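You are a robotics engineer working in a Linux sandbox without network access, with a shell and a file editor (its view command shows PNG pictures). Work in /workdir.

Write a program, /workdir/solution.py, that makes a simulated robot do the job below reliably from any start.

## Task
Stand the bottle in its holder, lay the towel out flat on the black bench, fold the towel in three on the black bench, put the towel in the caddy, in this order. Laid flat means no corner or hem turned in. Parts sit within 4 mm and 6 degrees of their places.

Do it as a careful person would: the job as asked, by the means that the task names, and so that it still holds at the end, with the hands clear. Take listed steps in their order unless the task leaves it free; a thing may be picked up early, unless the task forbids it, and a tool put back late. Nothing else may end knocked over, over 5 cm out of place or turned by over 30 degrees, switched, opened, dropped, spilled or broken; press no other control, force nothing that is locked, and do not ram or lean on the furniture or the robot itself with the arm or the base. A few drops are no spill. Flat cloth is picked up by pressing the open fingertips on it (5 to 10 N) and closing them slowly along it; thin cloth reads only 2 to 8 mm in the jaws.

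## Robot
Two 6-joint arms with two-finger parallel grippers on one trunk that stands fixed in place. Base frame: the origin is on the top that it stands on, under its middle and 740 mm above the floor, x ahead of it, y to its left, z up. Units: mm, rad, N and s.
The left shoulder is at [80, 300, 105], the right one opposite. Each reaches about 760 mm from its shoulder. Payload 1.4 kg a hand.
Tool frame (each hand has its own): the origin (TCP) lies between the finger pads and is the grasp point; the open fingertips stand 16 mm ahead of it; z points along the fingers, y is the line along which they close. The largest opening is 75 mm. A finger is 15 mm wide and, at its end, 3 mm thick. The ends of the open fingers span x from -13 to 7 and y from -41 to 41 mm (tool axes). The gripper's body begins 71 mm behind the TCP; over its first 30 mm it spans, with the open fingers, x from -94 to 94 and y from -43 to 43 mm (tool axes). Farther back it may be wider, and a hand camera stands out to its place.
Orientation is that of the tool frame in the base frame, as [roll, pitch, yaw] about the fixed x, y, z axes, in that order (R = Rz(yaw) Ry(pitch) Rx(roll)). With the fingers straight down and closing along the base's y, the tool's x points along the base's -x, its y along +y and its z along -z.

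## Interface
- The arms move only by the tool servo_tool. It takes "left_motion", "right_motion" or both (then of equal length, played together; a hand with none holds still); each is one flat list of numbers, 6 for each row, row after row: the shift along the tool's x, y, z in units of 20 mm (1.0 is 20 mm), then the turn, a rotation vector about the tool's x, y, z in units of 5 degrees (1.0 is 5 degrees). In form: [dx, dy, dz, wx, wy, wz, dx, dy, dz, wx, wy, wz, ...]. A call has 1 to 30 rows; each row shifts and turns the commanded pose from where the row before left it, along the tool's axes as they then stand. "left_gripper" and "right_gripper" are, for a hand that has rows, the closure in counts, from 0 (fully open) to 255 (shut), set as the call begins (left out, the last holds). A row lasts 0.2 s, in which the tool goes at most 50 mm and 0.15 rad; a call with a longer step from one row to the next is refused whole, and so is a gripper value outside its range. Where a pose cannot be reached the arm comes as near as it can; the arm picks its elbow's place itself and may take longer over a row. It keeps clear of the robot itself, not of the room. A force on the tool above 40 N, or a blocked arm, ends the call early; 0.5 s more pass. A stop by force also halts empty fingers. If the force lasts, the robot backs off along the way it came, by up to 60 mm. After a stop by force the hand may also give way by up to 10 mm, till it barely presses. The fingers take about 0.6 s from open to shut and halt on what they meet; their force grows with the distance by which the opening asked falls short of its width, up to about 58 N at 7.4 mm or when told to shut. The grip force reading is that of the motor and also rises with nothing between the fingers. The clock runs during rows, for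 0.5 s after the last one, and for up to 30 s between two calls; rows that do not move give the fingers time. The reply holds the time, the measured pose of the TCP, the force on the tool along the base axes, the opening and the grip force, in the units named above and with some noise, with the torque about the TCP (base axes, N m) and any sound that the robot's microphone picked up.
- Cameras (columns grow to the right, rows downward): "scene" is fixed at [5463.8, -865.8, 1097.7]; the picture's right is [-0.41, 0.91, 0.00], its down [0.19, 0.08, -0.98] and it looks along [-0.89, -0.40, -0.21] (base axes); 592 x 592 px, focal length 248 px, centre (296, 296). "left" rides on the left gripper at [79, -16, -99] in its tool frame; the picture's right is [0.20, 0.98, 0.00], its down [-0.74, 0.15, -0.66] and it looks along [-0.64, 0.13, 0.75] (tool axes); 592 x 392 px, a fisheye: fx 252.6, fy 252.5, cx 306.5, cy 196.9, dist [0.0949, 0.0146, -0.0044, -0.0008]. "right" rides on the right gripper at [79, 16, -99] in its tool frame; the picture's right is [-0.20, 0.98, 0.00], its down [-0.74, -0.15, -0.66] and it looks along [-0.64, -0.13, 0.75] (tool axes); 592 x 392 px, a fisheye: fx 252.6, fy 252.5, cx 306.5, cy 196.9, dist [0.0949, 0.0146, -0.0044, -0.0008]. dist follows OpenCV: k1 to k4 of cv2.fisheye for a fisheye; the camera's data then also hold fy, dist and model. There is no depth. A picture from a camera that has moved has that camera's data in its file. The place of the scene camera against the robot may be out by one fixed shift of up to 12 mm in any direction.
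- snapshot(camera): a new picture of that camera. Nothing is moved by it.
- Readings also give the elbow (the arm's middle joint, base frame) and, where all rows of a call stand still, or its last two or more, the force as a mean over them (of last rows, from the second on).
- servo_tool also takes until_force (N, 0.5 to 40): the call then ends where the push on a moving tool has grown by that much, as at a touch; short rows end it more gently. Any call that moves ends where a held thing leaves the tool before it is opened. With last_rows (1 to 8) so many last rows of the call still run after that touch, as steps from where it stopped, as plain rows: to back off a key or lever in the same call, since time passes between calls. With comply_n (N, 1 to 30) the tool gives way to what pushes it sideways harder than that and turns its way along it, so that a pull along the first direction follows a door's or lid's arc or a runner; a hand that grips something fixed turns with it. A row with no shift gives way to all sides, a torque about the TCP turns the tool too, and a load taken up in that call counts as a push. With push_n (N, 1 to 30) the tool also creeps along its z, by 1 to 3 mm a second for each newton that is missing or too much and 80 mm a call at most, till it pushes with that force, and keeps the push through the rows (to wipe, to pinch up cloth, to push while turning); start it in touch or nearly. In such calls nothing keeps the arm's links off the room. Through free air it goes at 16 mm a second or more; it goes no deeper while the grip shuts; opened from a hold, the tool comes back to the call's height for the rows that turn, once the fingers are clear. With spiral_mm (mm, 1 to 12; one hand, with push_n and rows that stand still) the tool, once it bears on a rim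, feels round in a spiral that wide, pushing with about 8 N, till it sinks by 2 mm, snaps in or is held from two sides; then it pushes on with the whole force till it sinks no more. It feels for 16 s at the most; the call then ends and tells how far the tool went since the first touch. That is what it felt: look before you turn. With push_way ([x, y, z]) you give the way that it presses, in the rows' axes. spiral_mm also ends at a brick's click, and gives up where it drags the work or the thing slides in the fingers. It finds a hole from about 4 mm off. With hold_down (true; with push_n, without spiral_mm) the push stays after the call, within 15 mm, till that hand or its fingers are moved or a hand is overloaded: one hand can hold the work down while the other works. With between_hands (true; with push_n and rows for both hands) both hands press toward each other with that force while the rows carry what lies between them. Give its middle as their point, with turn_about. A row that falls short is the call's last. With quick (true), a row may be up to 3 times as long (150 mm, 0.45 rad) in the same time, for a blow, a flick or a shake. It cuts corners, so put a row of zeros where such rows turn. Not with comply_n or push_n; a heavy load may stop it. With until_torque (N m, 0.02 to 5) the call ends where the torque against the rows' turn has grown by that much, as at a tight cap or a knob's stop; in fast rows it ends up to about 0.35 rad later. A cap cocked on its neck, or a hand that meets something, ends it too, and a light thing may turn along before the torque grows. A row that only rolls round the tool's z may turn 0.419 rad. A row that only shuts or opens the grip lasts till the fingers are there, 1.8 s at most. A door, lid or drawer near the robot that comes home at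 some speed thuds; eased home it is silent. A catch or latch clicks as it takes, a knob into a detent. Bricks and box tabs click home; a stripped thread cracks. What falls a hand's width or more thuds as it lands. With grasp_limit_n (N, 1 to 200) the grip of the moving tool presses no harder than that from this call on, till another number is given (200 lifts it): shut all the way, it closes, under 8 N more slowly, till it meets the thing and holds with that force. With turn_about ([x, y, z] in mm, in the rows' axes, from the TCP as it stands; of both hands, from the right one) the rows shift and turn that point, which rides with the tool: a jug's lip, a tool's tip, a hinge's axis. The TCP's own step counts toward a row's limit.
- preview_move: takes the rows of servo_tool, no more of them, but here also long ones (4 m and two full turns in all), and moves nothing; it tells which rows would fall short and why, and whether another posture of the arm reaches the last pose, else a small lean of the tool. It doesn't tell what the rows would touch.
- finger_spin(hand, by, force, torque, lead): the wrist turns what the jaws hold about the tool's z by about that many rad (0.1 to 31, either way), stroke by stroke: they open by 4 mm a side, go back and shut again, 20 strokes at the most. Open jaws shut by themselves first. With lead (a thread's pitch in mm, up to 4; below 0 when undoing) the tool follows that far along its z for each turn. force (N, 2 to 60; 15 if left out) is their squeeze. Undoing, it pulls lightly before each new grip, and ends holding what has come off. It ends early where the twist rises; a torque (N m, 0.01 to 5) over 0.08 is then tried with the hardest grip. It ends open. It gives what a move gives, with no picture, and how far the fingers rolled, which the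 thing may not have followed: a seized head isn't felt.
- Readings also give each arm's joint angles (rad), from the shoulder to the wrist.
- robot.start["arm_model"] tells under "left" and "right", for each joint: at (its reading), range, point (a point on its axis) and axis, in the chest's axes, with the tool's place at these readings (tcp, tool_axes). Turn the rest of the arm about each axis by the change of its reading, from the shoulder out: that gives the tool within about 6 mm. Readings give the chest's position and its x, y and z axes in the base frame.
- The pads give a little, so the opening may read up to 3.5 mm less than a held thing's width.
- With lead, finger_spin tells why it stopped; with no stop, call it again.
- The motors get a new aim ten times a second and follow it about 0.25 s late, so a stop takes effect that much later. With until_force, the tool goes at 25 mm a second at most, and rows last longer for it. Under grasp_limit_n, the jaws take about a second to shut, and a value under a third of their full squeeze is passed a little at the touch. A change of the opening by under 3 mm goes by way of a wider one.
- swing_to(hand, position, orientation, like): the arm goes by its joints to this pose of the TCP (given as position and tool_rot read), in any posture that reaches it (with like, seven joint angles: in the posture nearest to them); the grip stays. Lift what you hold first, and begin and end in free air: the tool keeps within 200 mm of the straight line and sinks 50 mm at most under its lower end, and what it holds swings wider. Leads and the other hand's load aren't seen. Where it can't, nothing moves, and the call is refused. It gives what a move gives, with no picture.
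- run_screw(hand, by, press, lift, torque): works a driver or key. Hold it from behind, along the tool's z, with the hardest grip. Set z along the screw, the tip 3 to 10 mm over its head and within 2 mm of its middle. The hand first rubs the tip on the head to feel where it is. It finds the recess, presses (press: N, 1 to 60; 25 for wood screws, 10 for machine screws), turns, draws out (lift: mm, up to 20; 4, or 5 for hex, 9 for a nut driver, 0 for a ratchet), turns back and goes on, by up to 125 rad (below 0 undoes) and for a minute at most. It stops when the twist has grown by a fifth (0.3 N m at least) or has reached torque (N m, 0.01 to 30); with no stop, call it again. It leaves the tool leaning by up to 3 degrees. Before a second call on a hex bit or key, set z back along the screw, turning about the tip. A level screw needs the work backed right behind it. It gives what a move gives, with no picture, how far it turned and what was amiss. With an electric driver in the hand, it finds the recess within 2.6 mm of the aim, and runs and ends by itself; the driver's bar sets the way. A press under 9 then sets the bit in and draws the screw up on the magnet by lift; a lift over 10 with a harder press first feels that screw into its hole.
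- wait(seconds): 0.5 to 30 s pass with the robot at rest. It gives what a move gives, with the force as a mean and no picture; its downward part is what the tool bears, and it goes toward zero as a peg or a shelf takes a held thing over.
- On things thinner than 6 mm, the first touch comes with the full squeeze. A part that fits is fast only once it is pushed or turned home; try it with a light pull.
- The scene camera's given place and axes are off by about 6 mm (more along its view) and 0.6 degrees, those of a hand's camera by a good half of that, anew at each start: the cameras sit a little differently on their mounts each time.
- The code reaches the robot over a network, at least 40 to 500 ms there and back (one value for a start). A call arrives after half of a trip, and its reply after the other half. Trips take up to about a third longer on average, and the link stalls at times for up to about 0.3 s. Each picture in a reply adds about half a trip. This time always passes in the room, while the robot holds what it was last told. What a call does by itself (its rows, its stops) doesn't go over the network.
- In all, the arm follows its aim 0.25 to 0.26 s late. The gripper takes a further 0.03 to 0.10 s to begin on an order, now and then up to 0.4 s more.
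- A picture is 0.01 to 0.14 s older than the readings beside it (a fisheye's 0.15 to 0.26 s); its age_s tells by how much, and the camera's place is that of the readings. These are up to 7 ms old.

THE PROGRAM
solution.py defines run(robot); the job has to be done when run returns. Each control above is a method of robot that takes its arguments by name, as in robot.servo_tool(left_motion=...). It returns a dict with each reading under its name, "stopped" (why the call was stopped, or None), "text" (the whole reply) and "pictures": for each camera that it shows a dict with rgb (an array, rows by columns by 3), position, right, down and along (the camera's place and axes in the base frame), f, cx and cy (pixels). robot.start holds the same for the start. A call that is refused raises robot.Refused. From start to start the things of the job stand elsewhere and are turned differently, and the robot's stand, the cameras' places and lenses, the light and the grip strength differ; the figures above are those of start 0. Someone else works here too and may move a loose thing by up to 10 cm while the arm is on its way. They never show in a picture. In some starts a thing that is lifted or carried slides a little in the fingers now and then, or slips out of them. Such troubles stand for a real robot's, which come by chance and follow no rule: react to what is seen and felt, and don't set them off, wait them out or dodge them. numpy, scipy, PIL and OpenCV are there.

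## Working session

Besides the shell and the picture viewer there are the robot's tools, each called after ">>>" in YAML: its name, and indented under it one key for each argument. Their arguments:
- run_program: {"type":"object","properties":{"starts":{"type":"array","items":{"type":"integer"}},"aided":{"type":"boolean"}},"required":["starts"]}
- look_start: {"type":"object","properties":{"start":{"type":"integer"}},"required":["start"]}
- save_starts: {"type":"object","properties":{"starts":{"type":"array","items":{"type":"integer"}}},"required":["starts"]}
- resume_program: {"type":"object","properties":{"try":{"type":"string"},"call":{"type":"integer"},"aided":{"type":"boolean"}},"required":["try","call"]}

Start 0 reads:
clock: 0.0
left_position: [395.7, 296.0, 115.8]
left_tool_rot: [-3.136, -0.023, 3.14]
left_ft_force: [-0.4, -0.9, 0.3]
left_torque: [-0.01, 0.02, 0.03]
left_gripper_width: 74.9
left_gripper_force: 0.1
left_joint angles: [0.009, 0.442, 0.0, 1.325, 1.398, 1.566, 0.007]
left_elbow: [192.8, 300.3, 345.0]
right_position: [396.8, -295.8, 121.2]
right_tool_rot: [3.135, -0.028, -3.142]
right_ft_force: [-1.4, -0.4, -1.3]
right_torque: [0.02, -0.04, 0.01]
right_gripper_width: 75.1
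right_gripper_force: 0.0
right_joint angles: [0.007, 0.454, 0.0, 1.286, 1.429, 1.564, 0.007]
right_elbow: [196.4, -298.7, 343.7]
chest position: [0.0, -0.2, 105.0]
chest axes: [[1.0, 0.0, 0.0], [0.0, 1.0, 0.0], [0.0, 0.0, 1.0]]
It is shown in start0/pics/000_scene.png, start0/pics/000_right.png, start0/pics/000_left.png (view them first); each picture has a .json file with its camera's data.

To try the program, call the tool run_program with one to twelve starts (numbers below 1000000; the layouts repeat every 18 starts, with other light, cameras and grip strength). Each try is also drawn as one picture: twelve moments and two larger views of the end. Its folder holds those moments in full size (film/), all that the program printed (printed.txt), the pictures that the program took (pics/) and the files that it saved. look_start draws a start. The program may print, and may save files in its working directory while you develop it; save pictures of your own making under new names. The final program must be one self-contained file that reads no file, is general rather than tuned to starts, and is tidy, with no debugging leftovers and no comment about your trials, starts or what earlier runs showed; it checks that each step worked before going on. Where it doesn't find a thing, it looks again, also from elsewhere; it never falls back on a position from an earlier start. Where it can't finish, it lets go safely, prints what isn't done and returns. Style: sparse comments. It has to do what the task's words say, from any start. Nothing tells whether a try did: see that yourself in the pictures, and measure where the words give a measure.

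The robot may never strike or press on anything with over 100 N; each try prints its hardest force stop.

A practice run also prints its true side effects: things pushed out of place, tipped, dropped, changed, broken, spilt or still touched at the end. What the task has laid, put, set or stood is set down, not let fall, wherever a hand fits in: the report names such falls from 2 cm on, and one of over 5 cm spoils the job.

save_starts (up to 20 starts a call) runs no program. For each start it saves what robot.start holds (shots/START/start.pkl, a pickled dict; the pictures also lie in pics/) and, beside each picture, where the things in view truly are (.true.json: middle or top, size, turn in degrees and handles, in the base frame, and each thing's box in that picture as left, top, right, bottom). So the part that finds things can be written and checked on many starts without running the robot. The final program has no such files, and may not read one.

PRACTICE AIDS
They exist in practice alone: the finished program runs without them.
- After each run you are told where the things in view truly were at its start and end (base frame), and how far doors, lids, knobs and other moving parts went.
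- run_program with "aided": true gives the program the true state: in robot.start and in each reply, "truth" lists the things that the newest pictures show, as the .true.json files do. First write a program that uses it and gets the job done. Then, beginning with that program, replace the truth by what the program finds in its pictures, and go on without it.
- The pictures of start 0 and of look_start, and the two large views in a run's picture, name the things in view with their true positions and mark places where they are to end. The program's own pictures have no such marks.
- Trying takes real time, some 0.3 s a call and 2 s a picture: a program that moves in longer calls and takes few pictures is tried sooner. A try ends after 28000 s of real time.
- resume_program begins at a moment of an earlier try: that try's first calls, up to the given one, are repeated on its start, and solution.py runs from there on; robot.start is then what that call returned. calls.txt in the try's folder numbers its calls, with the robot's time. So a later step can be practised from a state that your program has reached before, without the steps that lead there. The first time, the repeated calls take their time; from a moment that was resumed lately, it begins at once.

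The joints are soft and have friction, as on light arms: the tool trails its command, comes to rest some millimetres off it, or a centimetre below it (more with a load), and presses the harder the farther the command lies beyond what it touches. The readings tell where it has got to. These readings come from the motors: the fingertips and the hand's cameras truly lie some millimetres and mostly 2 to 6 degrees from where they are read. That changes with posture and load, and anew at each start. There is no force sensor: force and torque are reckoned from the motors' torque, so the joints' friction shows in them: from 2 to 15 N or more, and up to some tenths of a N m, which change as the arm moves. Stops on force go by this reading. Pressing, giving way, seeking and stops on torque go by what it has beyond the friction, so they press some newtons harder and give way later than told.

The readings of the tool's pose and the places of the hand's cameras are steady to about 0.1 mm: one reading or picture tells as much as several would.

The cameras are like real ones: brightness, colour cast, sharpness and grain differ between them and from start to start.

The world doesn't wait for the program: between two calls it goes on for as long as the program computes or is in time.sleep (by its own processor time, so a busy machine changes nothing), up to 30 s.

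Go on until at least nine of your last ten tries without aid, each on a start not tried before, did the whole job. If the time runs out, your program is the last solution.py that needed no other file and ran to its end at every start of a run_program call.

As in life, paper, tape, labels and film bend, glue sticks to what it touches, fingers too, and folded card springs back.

```bash
cd /workdir; ls -laR . | head -50; for f in start0/pics/*.json; do echo $f; cat $f; echo; done; nproc; free -g; python3 -c "import numpy, scipy, cv2, PIL; print(numpy.__version__, scipy.__version__, cv2.__version__, PIL.__version__)"
```

```text
.:
total 16
drwxr-xr-x  4 agent agent 4096 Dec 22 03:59 .
drwxr-xr-x 22 root  root  4096 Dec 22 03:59 ..
drwxr-xr-x  2 agent agent 4096 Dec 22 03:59 pics
drwxr-xr-x  3 agent agent 4096 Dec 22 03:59 start0

./pics:
total 8
drwxr-xr-x 2 agent agent 4096 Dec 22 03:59 .
drwxr-xr-x 4 agent agent 4096 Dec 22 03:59 ..

./start0:
total 12
drwxr-xr-x 3 agent agent 4096 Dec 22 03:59 .
drwxr-xr-x 4 agent agent 4096 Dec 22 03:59 ..
drwxr-xr-x 2 agent agent 4096 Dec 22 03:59 pics

./start0/pics:
total 1004
drwxr-xr-x 2 agent agent   4096 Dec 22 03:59 .
drwxr-xr-x 3 agent agent   4096 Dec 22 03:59 ..
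-rw-r--r-- 1 agent agent    273 Jan  1  1970 000_left.json
-rw-r--r-- 1 agent agent 265286 Jan  1  1970 000_left.png
-rw-r--r-- 1 agent agent    273 Jan  1  1970 000_right.json
-rw-r--r-- 1 agent agent 268041 Jan  1  1970 000_right.png
-rw-r--r-- 1 agent agent    196 Jan  1  1970 000_scene.json
-rw-r--r-- 1 agent agent 468233 Jan  1  1970 000_scene.png
start0/pics/000_left.json
{"position": [318.1, 279.7, 217.4], "right": [-0.2029, 0.9792, -0.0003], "down": [0.7528, 0.1562, 0.6394], "along": [0.6262, 0.1295, -0.7688], "f": 252.6, "cx": 306.5, "cy": 196.9, "fy": 252.5, "dist": [0.0949, 0.0146, -0.0044, -0.0008], "model": "fisheye", "age_s": 0.242}
start0/pics/000_right.json
{"position": [320.8, -279.5, 223.3], "right": [0.202, 0.9794, 0.0012], "down": [0.7563, -0.1567, 0.6352], "along": [0.6223, -0.1273, -0.7724], "f": 252.6, "cx": 306.5, "cy": 196.9, "fy": 252.5, "dist": [0.0949, 0.0146, -0.0044, -0.0008], "model": "fisheye", "age_s": 0.245}
start0/pics/000_scene.json
{"position": [5463.8, -865.8, 1097.7], "right": [-0.4054, 0.9141, 0.0], "down": [0.1908, 0.0846, -0.978], "along": [-0.894, -0.3965, -0.2087], "f": 248.4, "cx": 296.0, "cy": 296.0, "age_s": 0.077}
2
               total        used        free      shared  buff/cache   available
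Mem:               3           0           3           0           0           3
Swap:              0           0           0
2.3.5 1.16.1 4.12.0 12.3.0
```

View /workdir/start0/pics/000_scene.png

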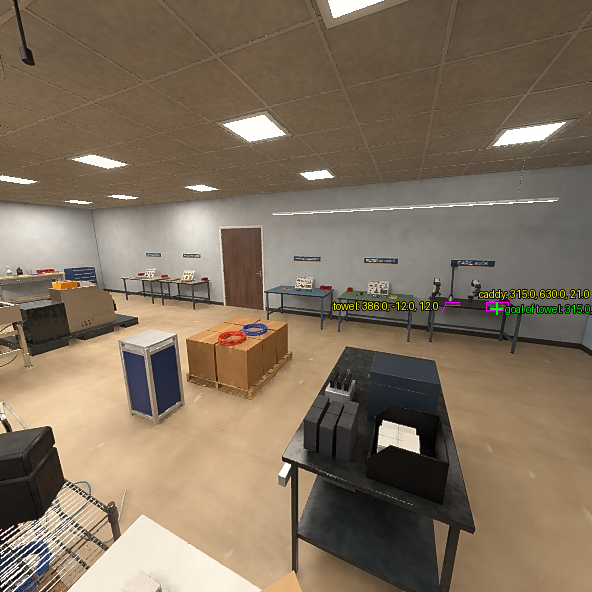

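View /workdir/start0/pics/000_right.png

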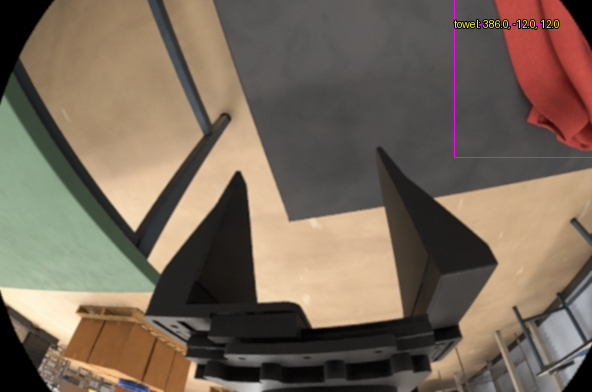

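View /workdir/start0/pics/000_left.png

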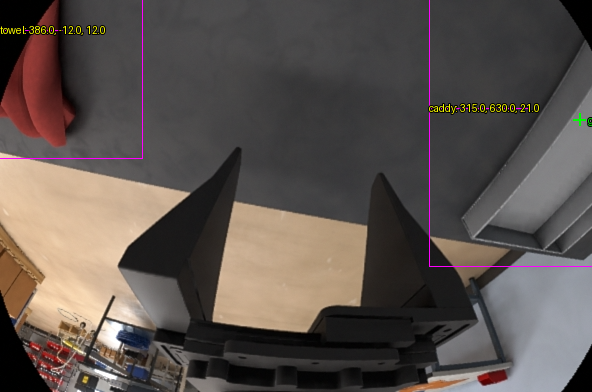

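>>> save_starts:
  starts: [0,1,2,3,4,5,6,7,8,9,10,11,12,13,14,15,16,17]

```text
shots/0: start.pkl, pics/000_scene.true.json, pics/000_right.true.json, pics/000_left.true.json
shots/1: start.pkl, pics/000_scene.true.json, pics/000_right.true.json, pics/000_left.true.json
shots/2: start.pkl, pics/000_scene.true.json, pics/000_right.true.json, pics/000_left.true.json
shots/3: start.pkl, pics/000_scene.true.json, pics/000_right.true.json, pics/000_left.true.json
shots/4: start.pkl, pics/000_scene.true.json, pics/000_right.true.json, pics/000_left.true.json
shots/5: start.pkl, pics/000_scene.true.json, pics/000_right.true.json, pics/000_left.true.json
shots/6: start.pkl, pics/000_scene.true.json, pics/000_right.true.json, pics/000_left.true.json
shots/7: start.pkl, pics/000_scene.true.json, pics/000_right.true.json, pics/000_left.true.json
shots/8: start.pkl, pics/000_scene.true.json, pics/000_right.true.json, pics/000_left.true.json
shots/9: start.pkl, pics/000_scene.true.json, pics/000_right.true.json, pics/000_left.true.json
shots/10: start.pkl, pics/000_scene.true.json, pics/000_right.true.json, pics/000_left.true.json
shots/11: start.pkl, pics/000_scene.true.json, pics/000_right.true.json, pics/000_left.true.json
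shots/12: start.pkl, pics/000_scene.true.json, pics/000_right.true.json, pics/000_left.true.json
shots/13: start.pkl, pics/000_scene.true.json, pics/000_right.true.json, pics/000_left.true.json
shots/14: start.pkl, pics/000_scene.true.json, pics/000_right.true.json, pics/000_left.true.json
shots/15: start.pkl, pics/000_scene.true.json, pics/000_right.true.json, pics/000_left.true.json
shots/16: start.pkl, pics/000_scene.true.json, pics/000_right.true.json, pics/000_left.true.json
shots/17: start.pkl, pics/000_scene.true.json, pics/000_right.true.json, pics/000_left.true.json
```

>>> look_start:
  start: 1

```text
clock: 0.0
left_position: [397.5, 296.0, 119.7]
left_tool_rot: [-3.136, -0.012, -3.141]
left_ft_force: [-0.3, 0.3, -1.0]
left_torque: [-0.01, -0.01, 0.02]
left_gripper_width: 75.2
left_gripper_force: 0.1
left_joint angles: [0.009, 0.442, 0.0, 1.307, 1.405, 1.566, 0.007]
left_elbow: [191.2, 297.7, 343.5]
right_position: [397.7, -295.6, 120.7]
right_tool_rot: [3.134, -0.028, 3.141]
right_ft_force: [0.6, -0.3, -0.9]
right_torque: [0.04, -0.03, 0.0]
right_gripper_width: 75.1
right_gripper_force: 0.0
right_joint angles: [0.009, 0.457, 0.0, 1.283, 1.429, 1.564, 0.009]
right_elbow: [198.5, -298.5, 341.0]
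chest position: [-0.1, -0.0, 105.1]
chest axes: [[1.0, 0.0, 0.0], [0.0, 1.0, 0.0], [0.0, 0.0, 1.0]]
pictures: runs/002_start1/pics/000_scene.png, runs/002_start1/pics/000_right.png, runs/002_start1/pics/000_left.png
```

```bash
cd /workdir; ls -R shots/0; for i in 0 1 2; do for c in scene left right; do echo $i $c; cat shots/$i/pics/000_$c.true.json; echo; done; done; python3 -c "
import pickle,pprint
d=pickle.load(open('shots/0/start.pkl','rb'))
for k,v in d.items():
    if k=='pictures':
        for c,p in v.items(): print(c,{a:(b if a!='rgb' else b.shape) for a,b in p.items()})
    else: print(k, repr(v))
"
```

```text
shots/0:
pics
start.pkl

shots/0/pics:
000_left.json
000_left.png
000_left.true.json
000_right.json
000_right.png
000_right.true.json
000_scene.json
000_scene.png
000_scene.true.json
0 scene
{"time_s": 0.0, "things": [{"name": "towel", "centre": [386.0, -12.0, 12.0], "corners": [[446.0, -65.0, 1.0], [477.0, 38.0, 20.0], [265.0, 53.0, 11.0], [295.0, -132.0, 1.0]], "top_z": 47.0, "own_corners": [[404.0, -58.0, 2.0], [459.0, -6.0, 1.0], [274.0, 15.0, 1.0], [295.0, -132.0, 1.0]], "lies_open": 0.36, "box": [445, 302, 459, 305]}, {"name": "black bench", "top": [175.0, 300.0, 0.0], "size": [1280.0, 700.0], "yaw": 90.0}, {"name": "caddy", "top": [315.0, 600.0, 4.0], "size": [153.0, 344.0], "yaw": 90.0}, {"name": "caddy", "centre": [315.0, 630.0, 21.0], "size": [220.0, 350.0, 42.0], "yaw": 90.0, "tilt": 0, "foot_top_z": [0.0, 42.0], "box": [486, 302, 508, 310]}]}
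0 left
{"time_s": 0.0, "things": [{"name": "towel", "centre": [386.0, -12.0, 12.0], "corners": [[446.0, -65.0, 1.0], [477.0, 38.0, 20.0], [265.0, 53.0, 11.0], [295.0, -132.0, 1.0]], "top_z": 47.0, "own_corners": [[404.0, -58.0, 2.0], [459.0, -6.0, 1.0], [274.0, 15.0, 1.0], [295.0, -132.0, 1.0]], "lies_open": 0.36, "box": [-17, -103, 142, 158]}, {"name": "black bench", "top": [175.0, 300.0, 0.0], "size": [1280.0, 700.0], "yaw": 90.0}, {"name": "caddy", "top": [315.0, 600.0, 4.0], "size": [153.0, 344.0], "yaw": 90.0}, {"name": "caddy", "centre": [315.0, 630.0, 21.0], "size": [220.0, 350.0, 42.0], "yaw": 90.0, "tilt": 0, "foot_top_z": [0.0, 42.0], "box": [429, -49, 630, 266]}]}
0 right
{"time_s": 0.0, "things": [{"name": "towel", "centre": [386.0, -12.0, 12.0], "corners": [[446.0, -65.0, 1.0], [477.0, 38.0, 20.0], [265.0, 53.0, 11.0], [295.0, -132.0, 1.0]], "top_z": 47.0, "own_corners": [[404.0, -58.0, 2.0], [459.0, -6.0, 1.0], [274.0, 15.0, 1.0], [295.0, -132.0, 1.0]], "lies_open": 0.36, "box": [454, -106, 630, 157]}, {"name": "black bench", "top": [175.0, 300.0, 0.0], "size": [1280.0, 700.0], "yaw": 90.0}, {"name": "caddy", "top": [315.0, 600.0, 4.0], "size": [153.0, 344.0], "yaw": 90.0}, {"name": "caddy", "centre": [315.0, 630.0, 21.0], "size": [220.0, 350.0, 42.0], "yaw": 90.0, "tilt": 0, "foot_top_z": [0.0, 42.0]}]}
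1 scene
{"time_s": 0.0, "things": [{"name": "lens cleaner bottle", "centre": [81.0, -135.0, 53.0], "size": [42.0, 42.0, 106.0], "yaw": 73.0, "tilt": 0, "foot_top_z": [0.0, 106.0], "box": [361, 306, 365, 315]}, {"name": "towel", "centre": [292.0, -38.0, 18.0], "corners": [[363.0, -69.0, 1.0], [387.0, 10.0, 17.0], [181.0, 12.0, 11.0], [198.0, -153.0, 1.0]], "top_z": 60.0, "own_corners": [[319.0, -73.0, 4.0], [369.0, -13.0, 1.0], [189.0, 4.0, 1.0], [198.0, -153.0, 1.0]], "lies_open": 0.3, "box": [353, 317, 369, 329]}, {"name": "caddy", "top": [265.0, 500.0, 4.0], "size": [153.0, 344.0], "yaw": 90.0}, {"name": "caddy", "centre": [265.0, 530.0, 21.0], "size": [220.0, 350.0, 42.0], "yaw": 90.0, "tilt": 0, "foot_top_z": [0.0, 42.0], "box": [391, 333, 431, 362]}]}
1 left
{"time_s": 0.0, "things": [{"name": "lens cleaner bottle", "centre": [81.0, -135.0, 53.0], "size": [42.0, 42.0, 106.0], "yaw": 73.0, "tilt": 0, "foot_top_z": [0.0, 106.0]}, {"name": "towel", "centre": [292.0, -38.0, 18.0], "corners": [[363.0, -69.0, 1.0], [387.0, 10.0, 17.0], [181.0, 12.0, 11.0], [198.0, -153.0, 1.0]], "top_z": 60.0, "own_corners": [[319.0, -73.0, 4.0], [369.0, -13.0, 1.0], [189.0, 4.0, 1.0], [198.0, -153.0, 1.0]], "lies_open": 0.3, "box": [-8, -25, 63, 87]}, {"name": "caddy", "top": [265.0, 500.0, 4.0], "size": [153.0, 344.0], "yaw": 90.0}, {"name": "caddy", "centre": [265.0, 530.0, 21.0], "size": [220.0, 350.0, 42.0], "yaw": 90.0, "tilt": 0, "foot_top_z": [0.0, 42.0], "box": [374, -124, 631, 227]}]}
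1 right
{"time_s": 0.0, "things": [{"name": "lens cleaner bottle", "centre": [81.0, -135.0, 53.0], "size": [42.0, 42.0, 106.0], "yaw": 73.0, "tilt": 0, "foot_top_z": [0.0, 106.0]}, {"name": "towel", "centre": [292.0, -38.0, 18.0], "corners": [[363.0, -69.0, 1.0], [387.0, 10.0, 17.0], [181.0, 12.0, 11.0], [198.0, -153.0, 1.0]], "top_z": 60.0, "own_corners": [[319.0, -73.0, 4.0], [369.0, -13.0, 1.0], [189.0, 4.0, 1.0], [198.0, -153.0, 1.0]], "lies_open": 0.3, "box": [459, -107, 619, 80]}, {"name": "caddy", "top": [265.0, 500.0, 4.0], "size": [153.0, 344.0], "yaw": 90.0}, {"name": "caddy", "centre": [265.0, 530.0, 21.0], "size": [220.0, 350.0, 42.0], "yaw": 90.0, "tilt": 0, "foot_top_z": [0.0, 42.0]}]}
2 scene
{"time_s": 0.0, "things": [{"name": "lens cleaner bottle", "centre": [423.0, 70.0, 53.0], "size": [42.0, 42.0, 106.0], "yaw": 75.0, "tilt": 0, "foot_top_z": [0.0, 106.0]}, {"name": "towel", "centre": [119.0, -116.0, 14.0], "corners": [[47.0, -64.0, 1.0], [32.0, -167.0, 15.0], [244.0, -178.0, 12.0], [206.0, -3.0, 1.0]], "top_z": 54.0, "own_corners": [[84.0, -51.0, 1.0], [49.0, -119.0, 1.0], [236.0, -140.0, 1.0], [206.0, -3.0, 1.0]], "lies_open": 0.35, "box": [414, 305, 423, 309]}, {"name": "black bench", "top": [275.0, -300.0, 0.0], "size": [1280.0, 700.0], "yaw": -90.0}, {"name": "caddy", "top": [135.0, -600.0, 4.0], "size": [153.0, 344.0], "yaw": -90.0}, {"name": "caddy", "centre": [135.0, -630.0, 21.0], "size": [220.0, 350.0, 42.0], "yaw": -90.0, "tilt": 0, "foot_top_z": [0.0, 42.0], "box": [446, 306, 465, 315]}]}
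2 left
{"time_s": 0.0, "things": [{"name": "lens cleaner bottle", "centre": [423.0, 70.0, 53.0], "size": [42.0, 42.0, 106.0], "yaw": 75.0, "tilt": 0, "foot_top_z": [0.0, 106.0], "box": [-4, 78, 110, 176]}, {"name": "towel", "centre": [119.0, -116.0, 14.0], "corners": [[47.0, -64.0, 1.0], [32.0, -167.0, 15.0], [244.0, -178.0, 12.0], [206.0, -3.0, 1.0]], "top_z": 54.0, "own_corners": [[84.0, -51.0, 1.0], [49.0, -119.0, 1.0], [236.0, -140.0, 1.0], [206.0, -3.0, 1.0]], "lies_open": 0.35}, {"name": "black bench", "top": [275.0, -300.0, 0.0], "size": [1280.0, 700.0], "yaw": -90.0}, {"name": "caddy", "top": [135.0, -600.0, 4.0], "size": [153.0, 344.0], "yaw": -90.0}, {"name": "caddy", "centre": [135.0, -630.0, 21.0], "size": [220.0, 350.0, 42.0], "yaw": -90.0, "tilt": 0, "foot_top_z": [0.0, 42.0]}]}
2 right
{"time_s": 0.0, "things": [{"name": "lens cleaner bottle", "centre": [423.0, 70.0, 53.0], "size": [42.0, 42.0, 106.0], "yaw": 75.0, "tilt": 0, "foot_top_z": [0.0, 106.0], "box": [592, 96, 630, 154]}, {"name": "towel", "centre": [119.0, -116.0, 14.0], "corners": [[47.0, -64.0, 1.0], [32.0, -167.0, 15.0], [244.0, -178.0, 12.0], [206.0, -3.0, 1.0]], "top_z": 54.0, "own_corners": [[84.0, -51.0, 1.0], [49.0, -119.0, 1.0], [236.0, -140.0, 1.0], [206.0, -3.0, 1.0]], "lies_open": 0.35, "box": [431, -114, 541, -55]}, {"name": "black bench", "top": [275.0, -300.0, 0.0], "size": [1280.0, 700.0], "yaw": -90.0}, {"name": "caddy", "top": [135.0, -600.0, 4.0], "size": [153.0, 344.0], "yaw": -90.0}, {"name": "caddy", "centre": [135.0, -630.0, 21.0], "size": [220.0, 350.0, 42.0], "yaw": -90.0, "tilt": 0, "foot_top_z": [0.0, 42.0], "box": [-16, -84, 134, 138]}]}
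stopped None
text 'clock: 0.0\nleft_position: [395.7, 296.0, 115.8]\nleft_tool_rot: [-3.136, -0.023, 3.14]\nleft_ft_force: [-0.4, -0.9, 0.3]\nleft_torque: [-0.01, 0.02, 0.03]\nleft_gripper_width: 74.9\nleft_gripper_force: 0.1\nleft_joint angles: [0.009, 0.442, 0.0, 1.325, 1.398, 1.566, 0.007]\nleft_elbow: [192.8, 300.3, 345.0]\nright_position: [396.8, -295.8, 121.2]\nright_tool_rot: [3.135, -0.028, -3.142]\nright_ft_force: [-1.4, -0.4, -1.3]\nright_torque: [0.02, -0.04, 0.01]\nright_gripper_width: 75.1\nright_gripper_force: 0.0\nright_joint angles: [0.007, 0.454, 0.0, 1.286, 1.429, 1.564, 0.007]\nright_elbow: [196.4, -298.7, 343.7]\nchest position: [0.0, -0.2, 105.0]\nchest axes: [[1.0, 0.0, 0.0], [0.0, 1.0, 0.0], [0.0, 0.0, 1.0]]'
clock 0.0
left_position [395.7, 296.0, 115.8]
left_tool_rot [-3.136, -0.023, 3.14]
left_ft_force [-0.4, -0.9, 0.3]
left_torque [-0.01, 0.02, 0.03]
left_gripper_width 74.9
left_gripper_force 0.1
left_joint angles [0.009, 0.442, 0.0, 1.325, 1.398, 1.566, 0.007]
left_elbow [192.8, 300.3, 345.0]
right_position [396.8, -295.8, 121.2]
right_tool_rot [3.135, -0.028, -3.142]
right_ft_force [-1.4, -0.4, -1.3]
right_torque [0.02, -0.04, 0.01]
right_gripper_width 75.1
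right_gripper_force 0.0
right_joint angles [0.007, 0.454, 0.0, 1.286, 1.429, 1.564, 0.007]
right_elbow [196.4, -298.7, 343.7]
chest position [0.0, -0.2, 105.0]
chest axes [[1.0, 0.0, 0.0], [0.0, 1.0, 0.0], [0.0, 0.0, 1.0]]
scene {'position': array([5463.8, -865.8, 1097.7]), 'right': array([-0.4054,  0.9141,  0.    ]), 'down': array([ 0.1908,  0.0846, -0.978 ]), 'along': array([-0.894 , -0.3965, -0.2087]), 'f': 248.4, 'cx': 296.0, 'cy': 296.0, 'age_s': 0.077, 'rgb': (592, 592, 3)}
right {'position': array([ 320.8, -279.5,  223.3]), 'right': array([0.202 , 0.9794, 0.0012]), 'down': array([ 0.7563, -0.1567,  0.6352]), 'along': array([ 0.6223, -0.1273, -0.7724]), 'f': 252.6, 'cx': 306.5, 'cy': 196.9, 'fy': 252.5, 'dist': array([ 0.0949,  0.0146, -0.0044, -0.0008]), 'model': 'fisheye', 'age_s': 0.245, 'rgb': (392, 592, 3)}
left {'position': array([318.1, 279.7, 217.4]), 'right': array([-2.029e-01,  9.792e-01, -3.000e-04]), 'down': array([0.7528, 0.1562, 0.6394]), 'along': array([ 0.6262,  0.1295, -0.7688]), 'f': 252.6, 'cx': 306.5, 'cy': 196.9, 'fy': 252.5, 'dist': array([ 0.0949,  0.0146, -0.0044, -0.0008]), 'model': 'fisheye', 'age_s': 0.242, 'rgb': (392, 592, 3)}
arm_model {'left': {'at': [0.0089, 0.44227, 0.0, 1.32383, 1.39783, 1.56573, 0.00785], 'range': [[-2.58309, 3.01942], [-1.53589, 2.05949], [0.0, 0.0], [0.03491, 3.05433], [-1.53589, 1.53589], [0.03491, 3.10669], [-2.05949, 2.05949]], 'point': [[60.0, 300.0, -40.9], [80.0, 299.8, 0.0], [80.0, 299.8, 0.0], [193.0, 298.8, 238.6], [444.9, 296.6, 250.0], [482.8, 296.2, 175.1], [442.5, 296.4, 140.7]], 'axis': [[0.0, 0.0, -1.0], [0.0089, 1.0, 0.0], [0.0, 0.0, 0.0], [0.0089, 1.0, 0.0], [0.0089, 1.0, 0.0], [0.9997, -0.0089, -0.0223], [0.0223, 0.0048, 0.9997]], 'slides': [False, False, False, False, False, False, False], 'tcp':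 [395.6, 295.8, 10.7], 'tool_axes': [[-0.9998, 0.001, 0.0223], [0.0009, 1.0, -0.0049], [-0.0223, -0.0048, -0.9997]]}, 'right': {'at': [0.0075, 0.45466, 0.0, 1.28578, 1.4289, 1.56364, 0.00716], 'range': [[-2.58309, 3.01942], [-1.53589, 2.05949], [0.0, 0.0], [0.03491, 3.05433], [-1.53589, 1.53589], [0.03491, 3.10669], [-2.05949, 2.05949]], 'point': [[60.0, -300.0, -40.9], [80.0, -299.8, 0.0], [80.0, -299.8, 0.0], [195.9, -299.0, 237.2], [447.5, -297.1, 255.0], [485.0, -296.8, 179.9], [444.5, -296.9, 145.8]], 'axis': [[0.0, 0.0, 1.0], [-0.0075, 1.0, 0.0], [0.0, 0.0, 0.0], [-0.0075, 1.0, 0.0], [-0.0075, 1.0, 0.0], [-0.9996, -0.0075, 0.0277], [-0.0277, 0.0069, -0.9996]], 'slides': [False, False, False, False, False, False, False], 'tcp': [396.9, -296.0, 16.0], 'tool_axes': [[-0.9996, -0.0003, 0.0277], [-0.0001, 1.0, 0.0069], [-0.0277, 0.0069, -0.9996]]}}
```

```bash
cd /workdir; python3 -c "
import json
for i in range(18):
    seen={}
    for c in ['scene','left','right']:
        d=json.load(open(f'shots/{i}/pics/000_{c}.true.json'))
        for t in d['things']:
            k=t['name']+('T' if 'top' in t else '')
            t.pop('box',None)
            seen[k]=t
    s=json.load(open(f'shots/{i}/pics/000_scene.json'))
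    print('---',i,s['position'],s['f'])
    for k,t in seen.items():
        print('  ',{a:b for a,b in t.items() if a not in('corners',)})
"
python3 -c "
from PIL import Image
for part in range(3):
    W=Image.new('RGB',(3*660,6*0+ 2*(440+220)+0))
    for j in range(6):
        i=part*6+j
        x=(j%3)*660;y=(j//3)*660
        W.paste(Image.open(f'shots/{i}/pics/000_scene.png').resize((440,440)),(x,y))
        W.paste(Image.open(f'shots/{i}/pics/000_left.png').resize((330,220)).rotate(180),(x,y+440))
        W.paste(Image.open(f'shots/{i}/pics/000_right.png').resize((330,220)).rotate(180),(x+330,y+440))
    W.save(f'pics/ov{part}.png')
"
```

```text
--- 0 [5463.8, -865.8, 1097.7] 248.4
   {'name': 'towel', 'centre': [386.0, -12.0, 12.0], 'top_z': 47.0, 'own_corners': [[404.0, -58.0, 2.0], [459.0, -6.0, 1.0], [274.0, 15.0, 1.0], [295.0, -132.0, 1.0]], 'lies_open': 0.36}
   {'name': 'black bench', 'top': [175.0, 300.0, 0.0], 'size': [1280.0, 700.0], 'yaw': 90.0}
   {'name': 'caddy', 'top': [315.0, 600.0, 4.0], 'size': [153.0, 344.0], 'yaw': 90.0}
   {'name': 'caddy', 'centre': [315.0, 630.0, 21.0], 'size': [220.0, 350.0, 42.0], 'yaw': 90.0, 'tilt': 0, 'foot_top_z': [0.0, 42.0]}
--- 1 [2344.8, 1160.4, 1540.0] 248.4
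   {'name': 'lens cleaner bottle', 'centre': [81.0, -135.0, 53.0], 'size': [42.0, 42.0, 106.0], 'yaw': 73.0, 'tilt': 0, 'foot_top_z': [0.0, 106.0]}
   {'name': 'towel', 'centre': [292.0, -38.0, 18.0], 'top_z': 60.0, 'own_corners': [[319.0, -73.0, 4.0], [369.0, -13.0, 1.0], [189.0, 4.0, 1.0], [198.0, -153.0, 1.0]], 'lies_open': 0.3}
   {'name': 'caddy', 'top': [265.0, 500.0, 4.0], 'size': [153.0, 344.0], 'yaw': 90.0}
   {'name': 'caddy', 'centre': [265.0, 530.0, 21.0], 'size': [220.0, 350.0, 42.0], 'yaw': 90.0, 'tilt': 0, 'foot_top_z': [0.0, 42.0]}
--- 2 [-4346.3, -141.8, 1185.2] 248.4
   {'name': 'lens cleaner bottle', 'centre': [423.0, 70.0, 53.0], 'size': [42.0, 42.0, 106.0], 'yaw': 75.0, 'tilt': 0, 'foot_top_z': [0.0, 106.0]}
   {'name': 'towel', 'centre': [119.0, -116.0, 14.0], 'top_z': 54.0, 'own_corners': [[84.0, -51.0, 1.0], [49.0, -119.0, 1.0], [236.0, -140.0, 1.0], [206.0, -3.0, 1.0]], 'lies_open': 0.35}
   {'name': 'black bench', 'top': [275.0, -300.0, 0.0], 'size': [1280.0, 700.0], 'yaw': -90.0}
   {'name': 'caddy', 'top': [135.0, -600.0, 4.0], 'size': [153.0, 344.0], 'yaw': -90.0}
   {'name': 'caddy', 'centre': [135.0, -630.0, 21.0], 'size': [220.0, 350.0, 42.0], 'yaw': -90.0, 'tilt': 0, 'foot_top_z': [0.0, 42.0]}
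--- 3 [5965.4, -489.7, 1442.5] 314.9
   {'name': 'towel', 'centre': [292.0, -21.0, 15.0], 'top_z': 54.0, 'own_corners': [[326.0, -70.0, 3.0], [370.0, -13.0, 1.0], [182.0, 22.0, 1.0], [166.0, -104.0, 1.0]], 'lies_open': 0.35}
   {'name': 'black bench', 'top': [75.0, 250.0, 0.0], 'size': [1280.0, 700.0], 'yaw': 90.0}
   {'name': 'caddy', 'top': [215.0, 550.0, 4.0], 'size': [153.0, 344.0], 'yaw': 90.0}
   {'name': 'caddy', 'centre': [215.0, 580.0, 21.0], 'size': [220.0, 350.0, 42.0], 'yaw': 90.0, 'tilt': 0, 'foot_top_z': [0.0, 42.0]}
--- 4 [-88.2, 2.3, 609.7] 235.3
   {'name': 'lens cleaner bottle', 'centre': [220.0, -204.0, 53.0], 'size': [42.0, 42.0, 106.0], 'yaw': -42.0, 'tilt': 0, 'foot_top_z': [0.0, 106.0]}
   {'name': 'towel', 'centre': [311.0, 50.0, 12.0], 'top_z': 45.0, 'own_corners': [[397.0, -31.0, 1.0], [381.0, 57.0, 1.0], [199.0, 90.0, 1.0], [199.0, -56.0, 1.0]], 'lies_open': 0.4}
   {'name': 'black bench', 'top': [175.0, 250.0, 0.0], 'size': [1280.0, 700.0], 'yaw': 90.0}
   {'name': 'caddy', 'top': [315.0, 550.0, 4.0], 'size': [153.0, 344.0], 'yaw': 90.0}
   {'name': 'caddy', 'centre': [315.0, 580.0, 21.0], 'size': [220.0, 350.0, 42.0], 'yaw': 90.0, 'tilt': 0, 'foot_top_z': [0.0, 42.0]}
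--- 5 [-5156.7, 1252.4, 1577.8] 248.4
   {'name': 'lens cleaner bottle', 'centre': [422.0, 44.0, 53.0], 'size': [42.0, 42.0, 106.0], 'yaw': -133.0, 'tilt': 0, 'foot_top_z': [0.0, 106.0]}
   {'name': 'towel', 'centre': [147.0, -73.0, 16.0], 'top_z': 50.0, 'own_corners': [[115.0, -23.0, 3.0], [58.0, -72.0, 1.0], [248.0, -126.0, 1.0], [253.0, 22.0, 2.0]], 'lies_open': 0.34}
   {'name': 'black bench', 'top': [275.0, -300.0, 0.0], 'size': [1280.0, 700.0], 'yaw': -90.0}
   {'name': 'caddy', 'top': [135.0, -600.0, 4.0], 'size': [153.0, 344.0], 'yaw': -90.0}
   {'name': 'caddy', 'centre': [135.0, -630.0, 21.0], 'size': [220.0, 350.0, 42.0], 'yaw': -90.0, 'tilt': 0, 'foot_top_z': [0.0, 42.0]}
--- 6 [4867.5, -369.7, 1585.8] 248.4
   {'name': 'towel', 'centre': [366.0, -135.0, 15.0], 'top_z': 52.0, 'own_corners': [[430.0, -158.0, 12.0], [433.0, -81.0, 1.0], [221.0, -106.0, 1.0], [310.0, -275.0, 2.0]], 'lies_open': 0.33}
   {'name': 'black bench', 'top': [175.0, 150.0, 0.0], 'size': [1280.0, 700.0], 'yaw': 90.0}
   {'name': 'caddy', 'top': [315.0, 450.0, 4.0], 'size': [153.0, 344.0], 'yaw': 90.0}
   {'name': 'caddy', 'centre': [315.0, 480.0, 21.0], 'size': [220.0, 350.0, 42.0], 'yaw': 90.0, 'tilt': 0, 'foot_top_z': [0.0, 42.0]}
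--- 7 [4788.5, -62.2, 1098.9] 248.4
   {'name': 'towel', 'centre': [239.0, -34.0, 13.0], 'top_z': 48.0, 'own_corners': [[261.0, -75.0, 6.0], [328.0, -27.0, 1.0], [154.0, 84.0, 3.0], [114.0, -118.0, 1.0]], 'lies_open': 0.34}
   {'name': 'black bench', 'top': [75.0, 250.0, 0.0], 'size': [1280.0, 700.0], 'yaw': 90.0}
   {'name': 'caddy', 'top': [215.0, 550.0, 4.0], 'size': [153.0, 344.0], 'yaw': 90.0}
   {'name': 'caddy', 'centre': [215.0, 580.0, 21.0], 'size': [220.0, 350.0, 42.0], 'yaw': 90.0, 'tilt': 0, 'foot_top_z': [0.0, 42.0]}
--- 8 [5151.8, -451.1, 1101.7] 248.4
   {'name': 'towel', 'centre': [210.0, 61.0, 14.0], 'top_z': 44.0, 'own_corners': [[244.0, 12.0, 9.0], [291.0, 69.0, 1.0], [102.0, 110.0, 1.0], [118.0, -50.0, 1.0]], 'lies_open': 0.35}
   {'name': 'black bench', 'top': [125.0, 300.0, 0.0], 'size': [1280.0, 700.0], 'yaw': 90.0}
   {'name': 'caddy', 'top': [265.0, 600.0, 4.0], 'size': [153.0, 344.0], 'yaw': 90.0}
   {'name': 'caddy', 'centre': [265.0, 630.0, 21.0], 'size': [220.0, 350.0, 42.0], 'yaw': 90.0, 'tilt': 0, 'foot_top_z': [0.0, 42.0]}
--- 9 [5079.1, -317.0, 837.8] 248.4
   {'name': 'towel', 'centre': [326.0, -79.0, 15.0], 'top_z': 52.0, 'own_corners': [[346.0, -102.0, 1.0], [410.0, -74.0, 1.0], [229.0, -32.0, 1.0], [194.0, -166.0, 1.0]], 'lies_open': 0.36}
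   {'name': 'black bench', 'top': [125.0, 200.0, 0.0], 'size': [1280.0, 700.0], 'yaw': 90.0}
   {'name': 'caddy', 'top': [265.0, 500.0, 4.0], 'size': [153.0, 344.0], 'yaw': 90.0}
   {'name': 'caddy', 'centre': [265.0, 530.0, 21.0], 'size': [220.0, 350.0, 42.0], 'yaw': 90.0, 'tilt': 0, 'foot_top_z': [0.0, 42.0]}
--- 10 [4723.5, 581.9, 1090.0] 250.8
   {'name': 'towel', 'centre': [262.0, 47.0, 19.0], 'top_z': 63.0, 'own_corners': [[283.0, 6.0, 5.0], [338.0, 62.0, 1.0], [159.0, 78.0, 1.0], [157.0, -60.0, 1.0]], 'lies_open': 0.33}
   {'name': 'black bench', 'top': [125.0, 300.0, 0.0], 'size': [1280.0, 700.0], 'yaw': 90.0}
   {'name': 'caddy', 'top': [265.0, 600.0, 4.0], 'size': [153.0, 344.0], 'yaw': 90.0}
   {'name': 'caddy', 'centre': [265.0, 630.0, 21.0], 'size': [220.0, 350.0, 42.0], 'yaw': 90.0, 'tilt': 0, 'foot_top_z': [0.0, 42.0]}
--- 11 [5260.4, 578.5, 1212.1] 289.2
   {'name': 'towel', 'centre': [300.0, 84.0, 14.0], 'top_z': 49.0, 'own_corners': [[340.0, 62.0, 1.0], [380.0, 117.0, 1.0], [195.0, 112.0, 1.0], [205.0, -46.0, 1.0]], 'lies_open': 0.36}
   {'name': 'black bench', 'top': [125.0, 300.0, 0.0], 'size': [1280.0, 700.0], 'yaw': 90.0}
   {'name': 'caddy', 'top': [265.0, 600.0, 4.0], 'size': [153.0, 344.0], 'yaw': 90.0}
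   {'name': 'caddy', 'centre': [265.0, 630.0, 21.0], 'size': [220.0, 350.0, 42.0], 'yaw': 90.0, 'tilt': 0, 'foot_top_z': [0.0, 42.0]}
--- 12 [5467.1, -192.9, 847.0] 260.3
   {'name': 'towel', 'centre': [307.0, 32.0, 16.0], 'top_z': 56.0, 'own_corners': [[383.0, -1.0, 1.0], [369.0, 74.0, 1.0], [154.0, 51.0, 2.0], [284.0, -107.0, 1.0]], 'lies_open': 0.35}
   {'name': 'black bench', 'top': [125.0, 300.0, 0.0], 'size': [1280.0, 700.0], 'yaw': 90.0}
   {'name': 'caddy', 'top': [265.0, 600.0, 4.0], 'size': [153.0, 344.0], 'yaw': 90.0}
   {'name': 'caddy', 'centre': [265.0, 630.0, 21.0], 'size': [220.0, 350.0, 42.0], 'yaw': 90.0, 'tilt': 0, 'foot_top_z': [0.0, 42.0]}
--- 13 [5241.4, -697.8, 1445.9] 248.4
   {'name': 'towel', 'centre': [373.0, 45.0, 13.0], 'top_z': 51.0, 'own_corners': [[397.0, -24.0, 1.0], [461.0, 27.0, 1.0], [272.0, 104.0, 1.0], [260.0, -50.0, 1.0]], 'lies_open': 0.38}
   {'name': 'black bench', 'top': [175.0, 300.0, 0.0], 'size': [1280.0, 700.0], 'yaw': 90.0}
   {'name': 'caddy', 'top': [315.0, 600.0, 4.0], 'size': [153.0, 344.0], 'yaw': 90.0}
   {'name': 'caddy', 'centre': [315.0, 630.0, 21.0], 'size': [220.0, 350.0, 42.0], 'yaw': 90.0, 'tilt': 0, 'foot_top_z': [0.0, 42.0]}
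--- 14 [5383.1, -735.5, 1004.2] 248.4
   {'name': 'towel', 'centre': [289.0, 92.0, 12.0], 'top_z': 42.0, 'own_corners': [[315.0, 66.0, 1.0], [377.0, 107.0, 1.0], [184.0, 121.0, 1.0], [214.0, -36.0, 1.0]], 'lies_open': 0.41}
   {'name': 'black bench', 'top': [125.0, 300.0, 0.0], 'size': [1280.0, 700.0], 'yaw': 90.0}
   {'name': 'caddy', 'top': [265.0, 600.0, 4.0], 'size': [153.0, 344.0], 'yaw': 90.0}
   {'name': 'caddy', 'centre': [265.0, 630.0, 21.0], 'size': [220.0, 350.0, 42.0], 'yaw': 90.0, 'tilt': 0, 'foot_top_z': [0.0, 42.0]}
--- 15 [4992.8, -359.0, 1457.7] 248.4
   {'name': 'lens cleaner bottle', 'centre': [230.0, -159.0, 53.0], 'size': [42.0, 42.0, 106.0], 'yaw': -171.0, 'tilt': 0, 'foot_top_z': [0.0, 106.0]}
   {'name': 'towel', 'centre': [292.0, -13.0, 14.0], 'top_z': 52.0, 'own_corners': [[322.0, -58.0, 8.0], [373.0, -3.0, 1.0], [187.0, 24.0, 1.0], [182.0, -121.0, 1.0]], 'lies_open': 0.37}
   {'name': 'black bench', 'top': [125.0, 300.0, 0.0], 'size': [1280.0, 700.0], 'yaw': 90.0}
   {'name': 'caddy', 'top': [265.0, 600.0, 4.0], 'size': [153.0, 344.0], 'yaw': 90.0}
   {'name': 'caddy', 'centre': [265.0, 630.0, 21.0], 'size': [220.0, 350.0, 42.0], 'yaw': 90.0, 'tilt': 0, 'foot_top_z': [0.0, 42.0]}
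--- 16 [5377.9, -290.8, 1442.0] 258.8
   {'name': 'towel', 'centre': [335.0, 38.0, 15.0], 'top_z': 48.0, 'own_corners': [[373.0, 24.0, 4.0], [407.0, 93.0, 1.0], [232.0, 58.0, 1.0], [259.0, -45.0, 1.0]], 'lies_open': 0.32}
   {'name': 'black bench', 'top': [125.0, 300.0, 0.0], 'size': [1280.0, 700.0], 'yaw': 90.0}
   {'name': 'caddy', 'top': [265.0, 600.0, 4.0], 'size': [153.0, 344.0], 'yaw': 90.0}
   {'name': 'caddy', 'centre': [265.0, 630.0, 21.0], 'size': [220.0, 350.0, 42.0], 'yaw': 90.0, 'tilt': 0, 'foot_top_z': [0.0, 42.0]}
--- 17 [5881.6, -225.1, 1217.8] 292.0
   {'name': 'towel', 'centre': [336.0, 73.0, 14.0], 'top_z': 45.0, 'own_corners': [[371.0, 32.0, 4.0], [415.0, 89.0, 1.0], [233.0, 126.0, 1.0], [231.0, -27.0, 1.0]], 'lies_open': 0.36}
   {'name': 'black bench', 'top': [125.0, 300.0, 0.0], 'size': [1280.0, 700.0], 'yaw': 90.0}
   {'name': 'caddy', 'top': [265.0, 600.0, 4.0], 'size': [153.0, 344.0], 'yaw': 90.0}
   {'name': 'caddy', 'centre': [265.0, 630.0, 21.0], 'size': [220.0, 350.0, 42.0], 'yaw': 90.0, 'tilt': 0, 'foot_top_z': [0.0, 42.0]}
```

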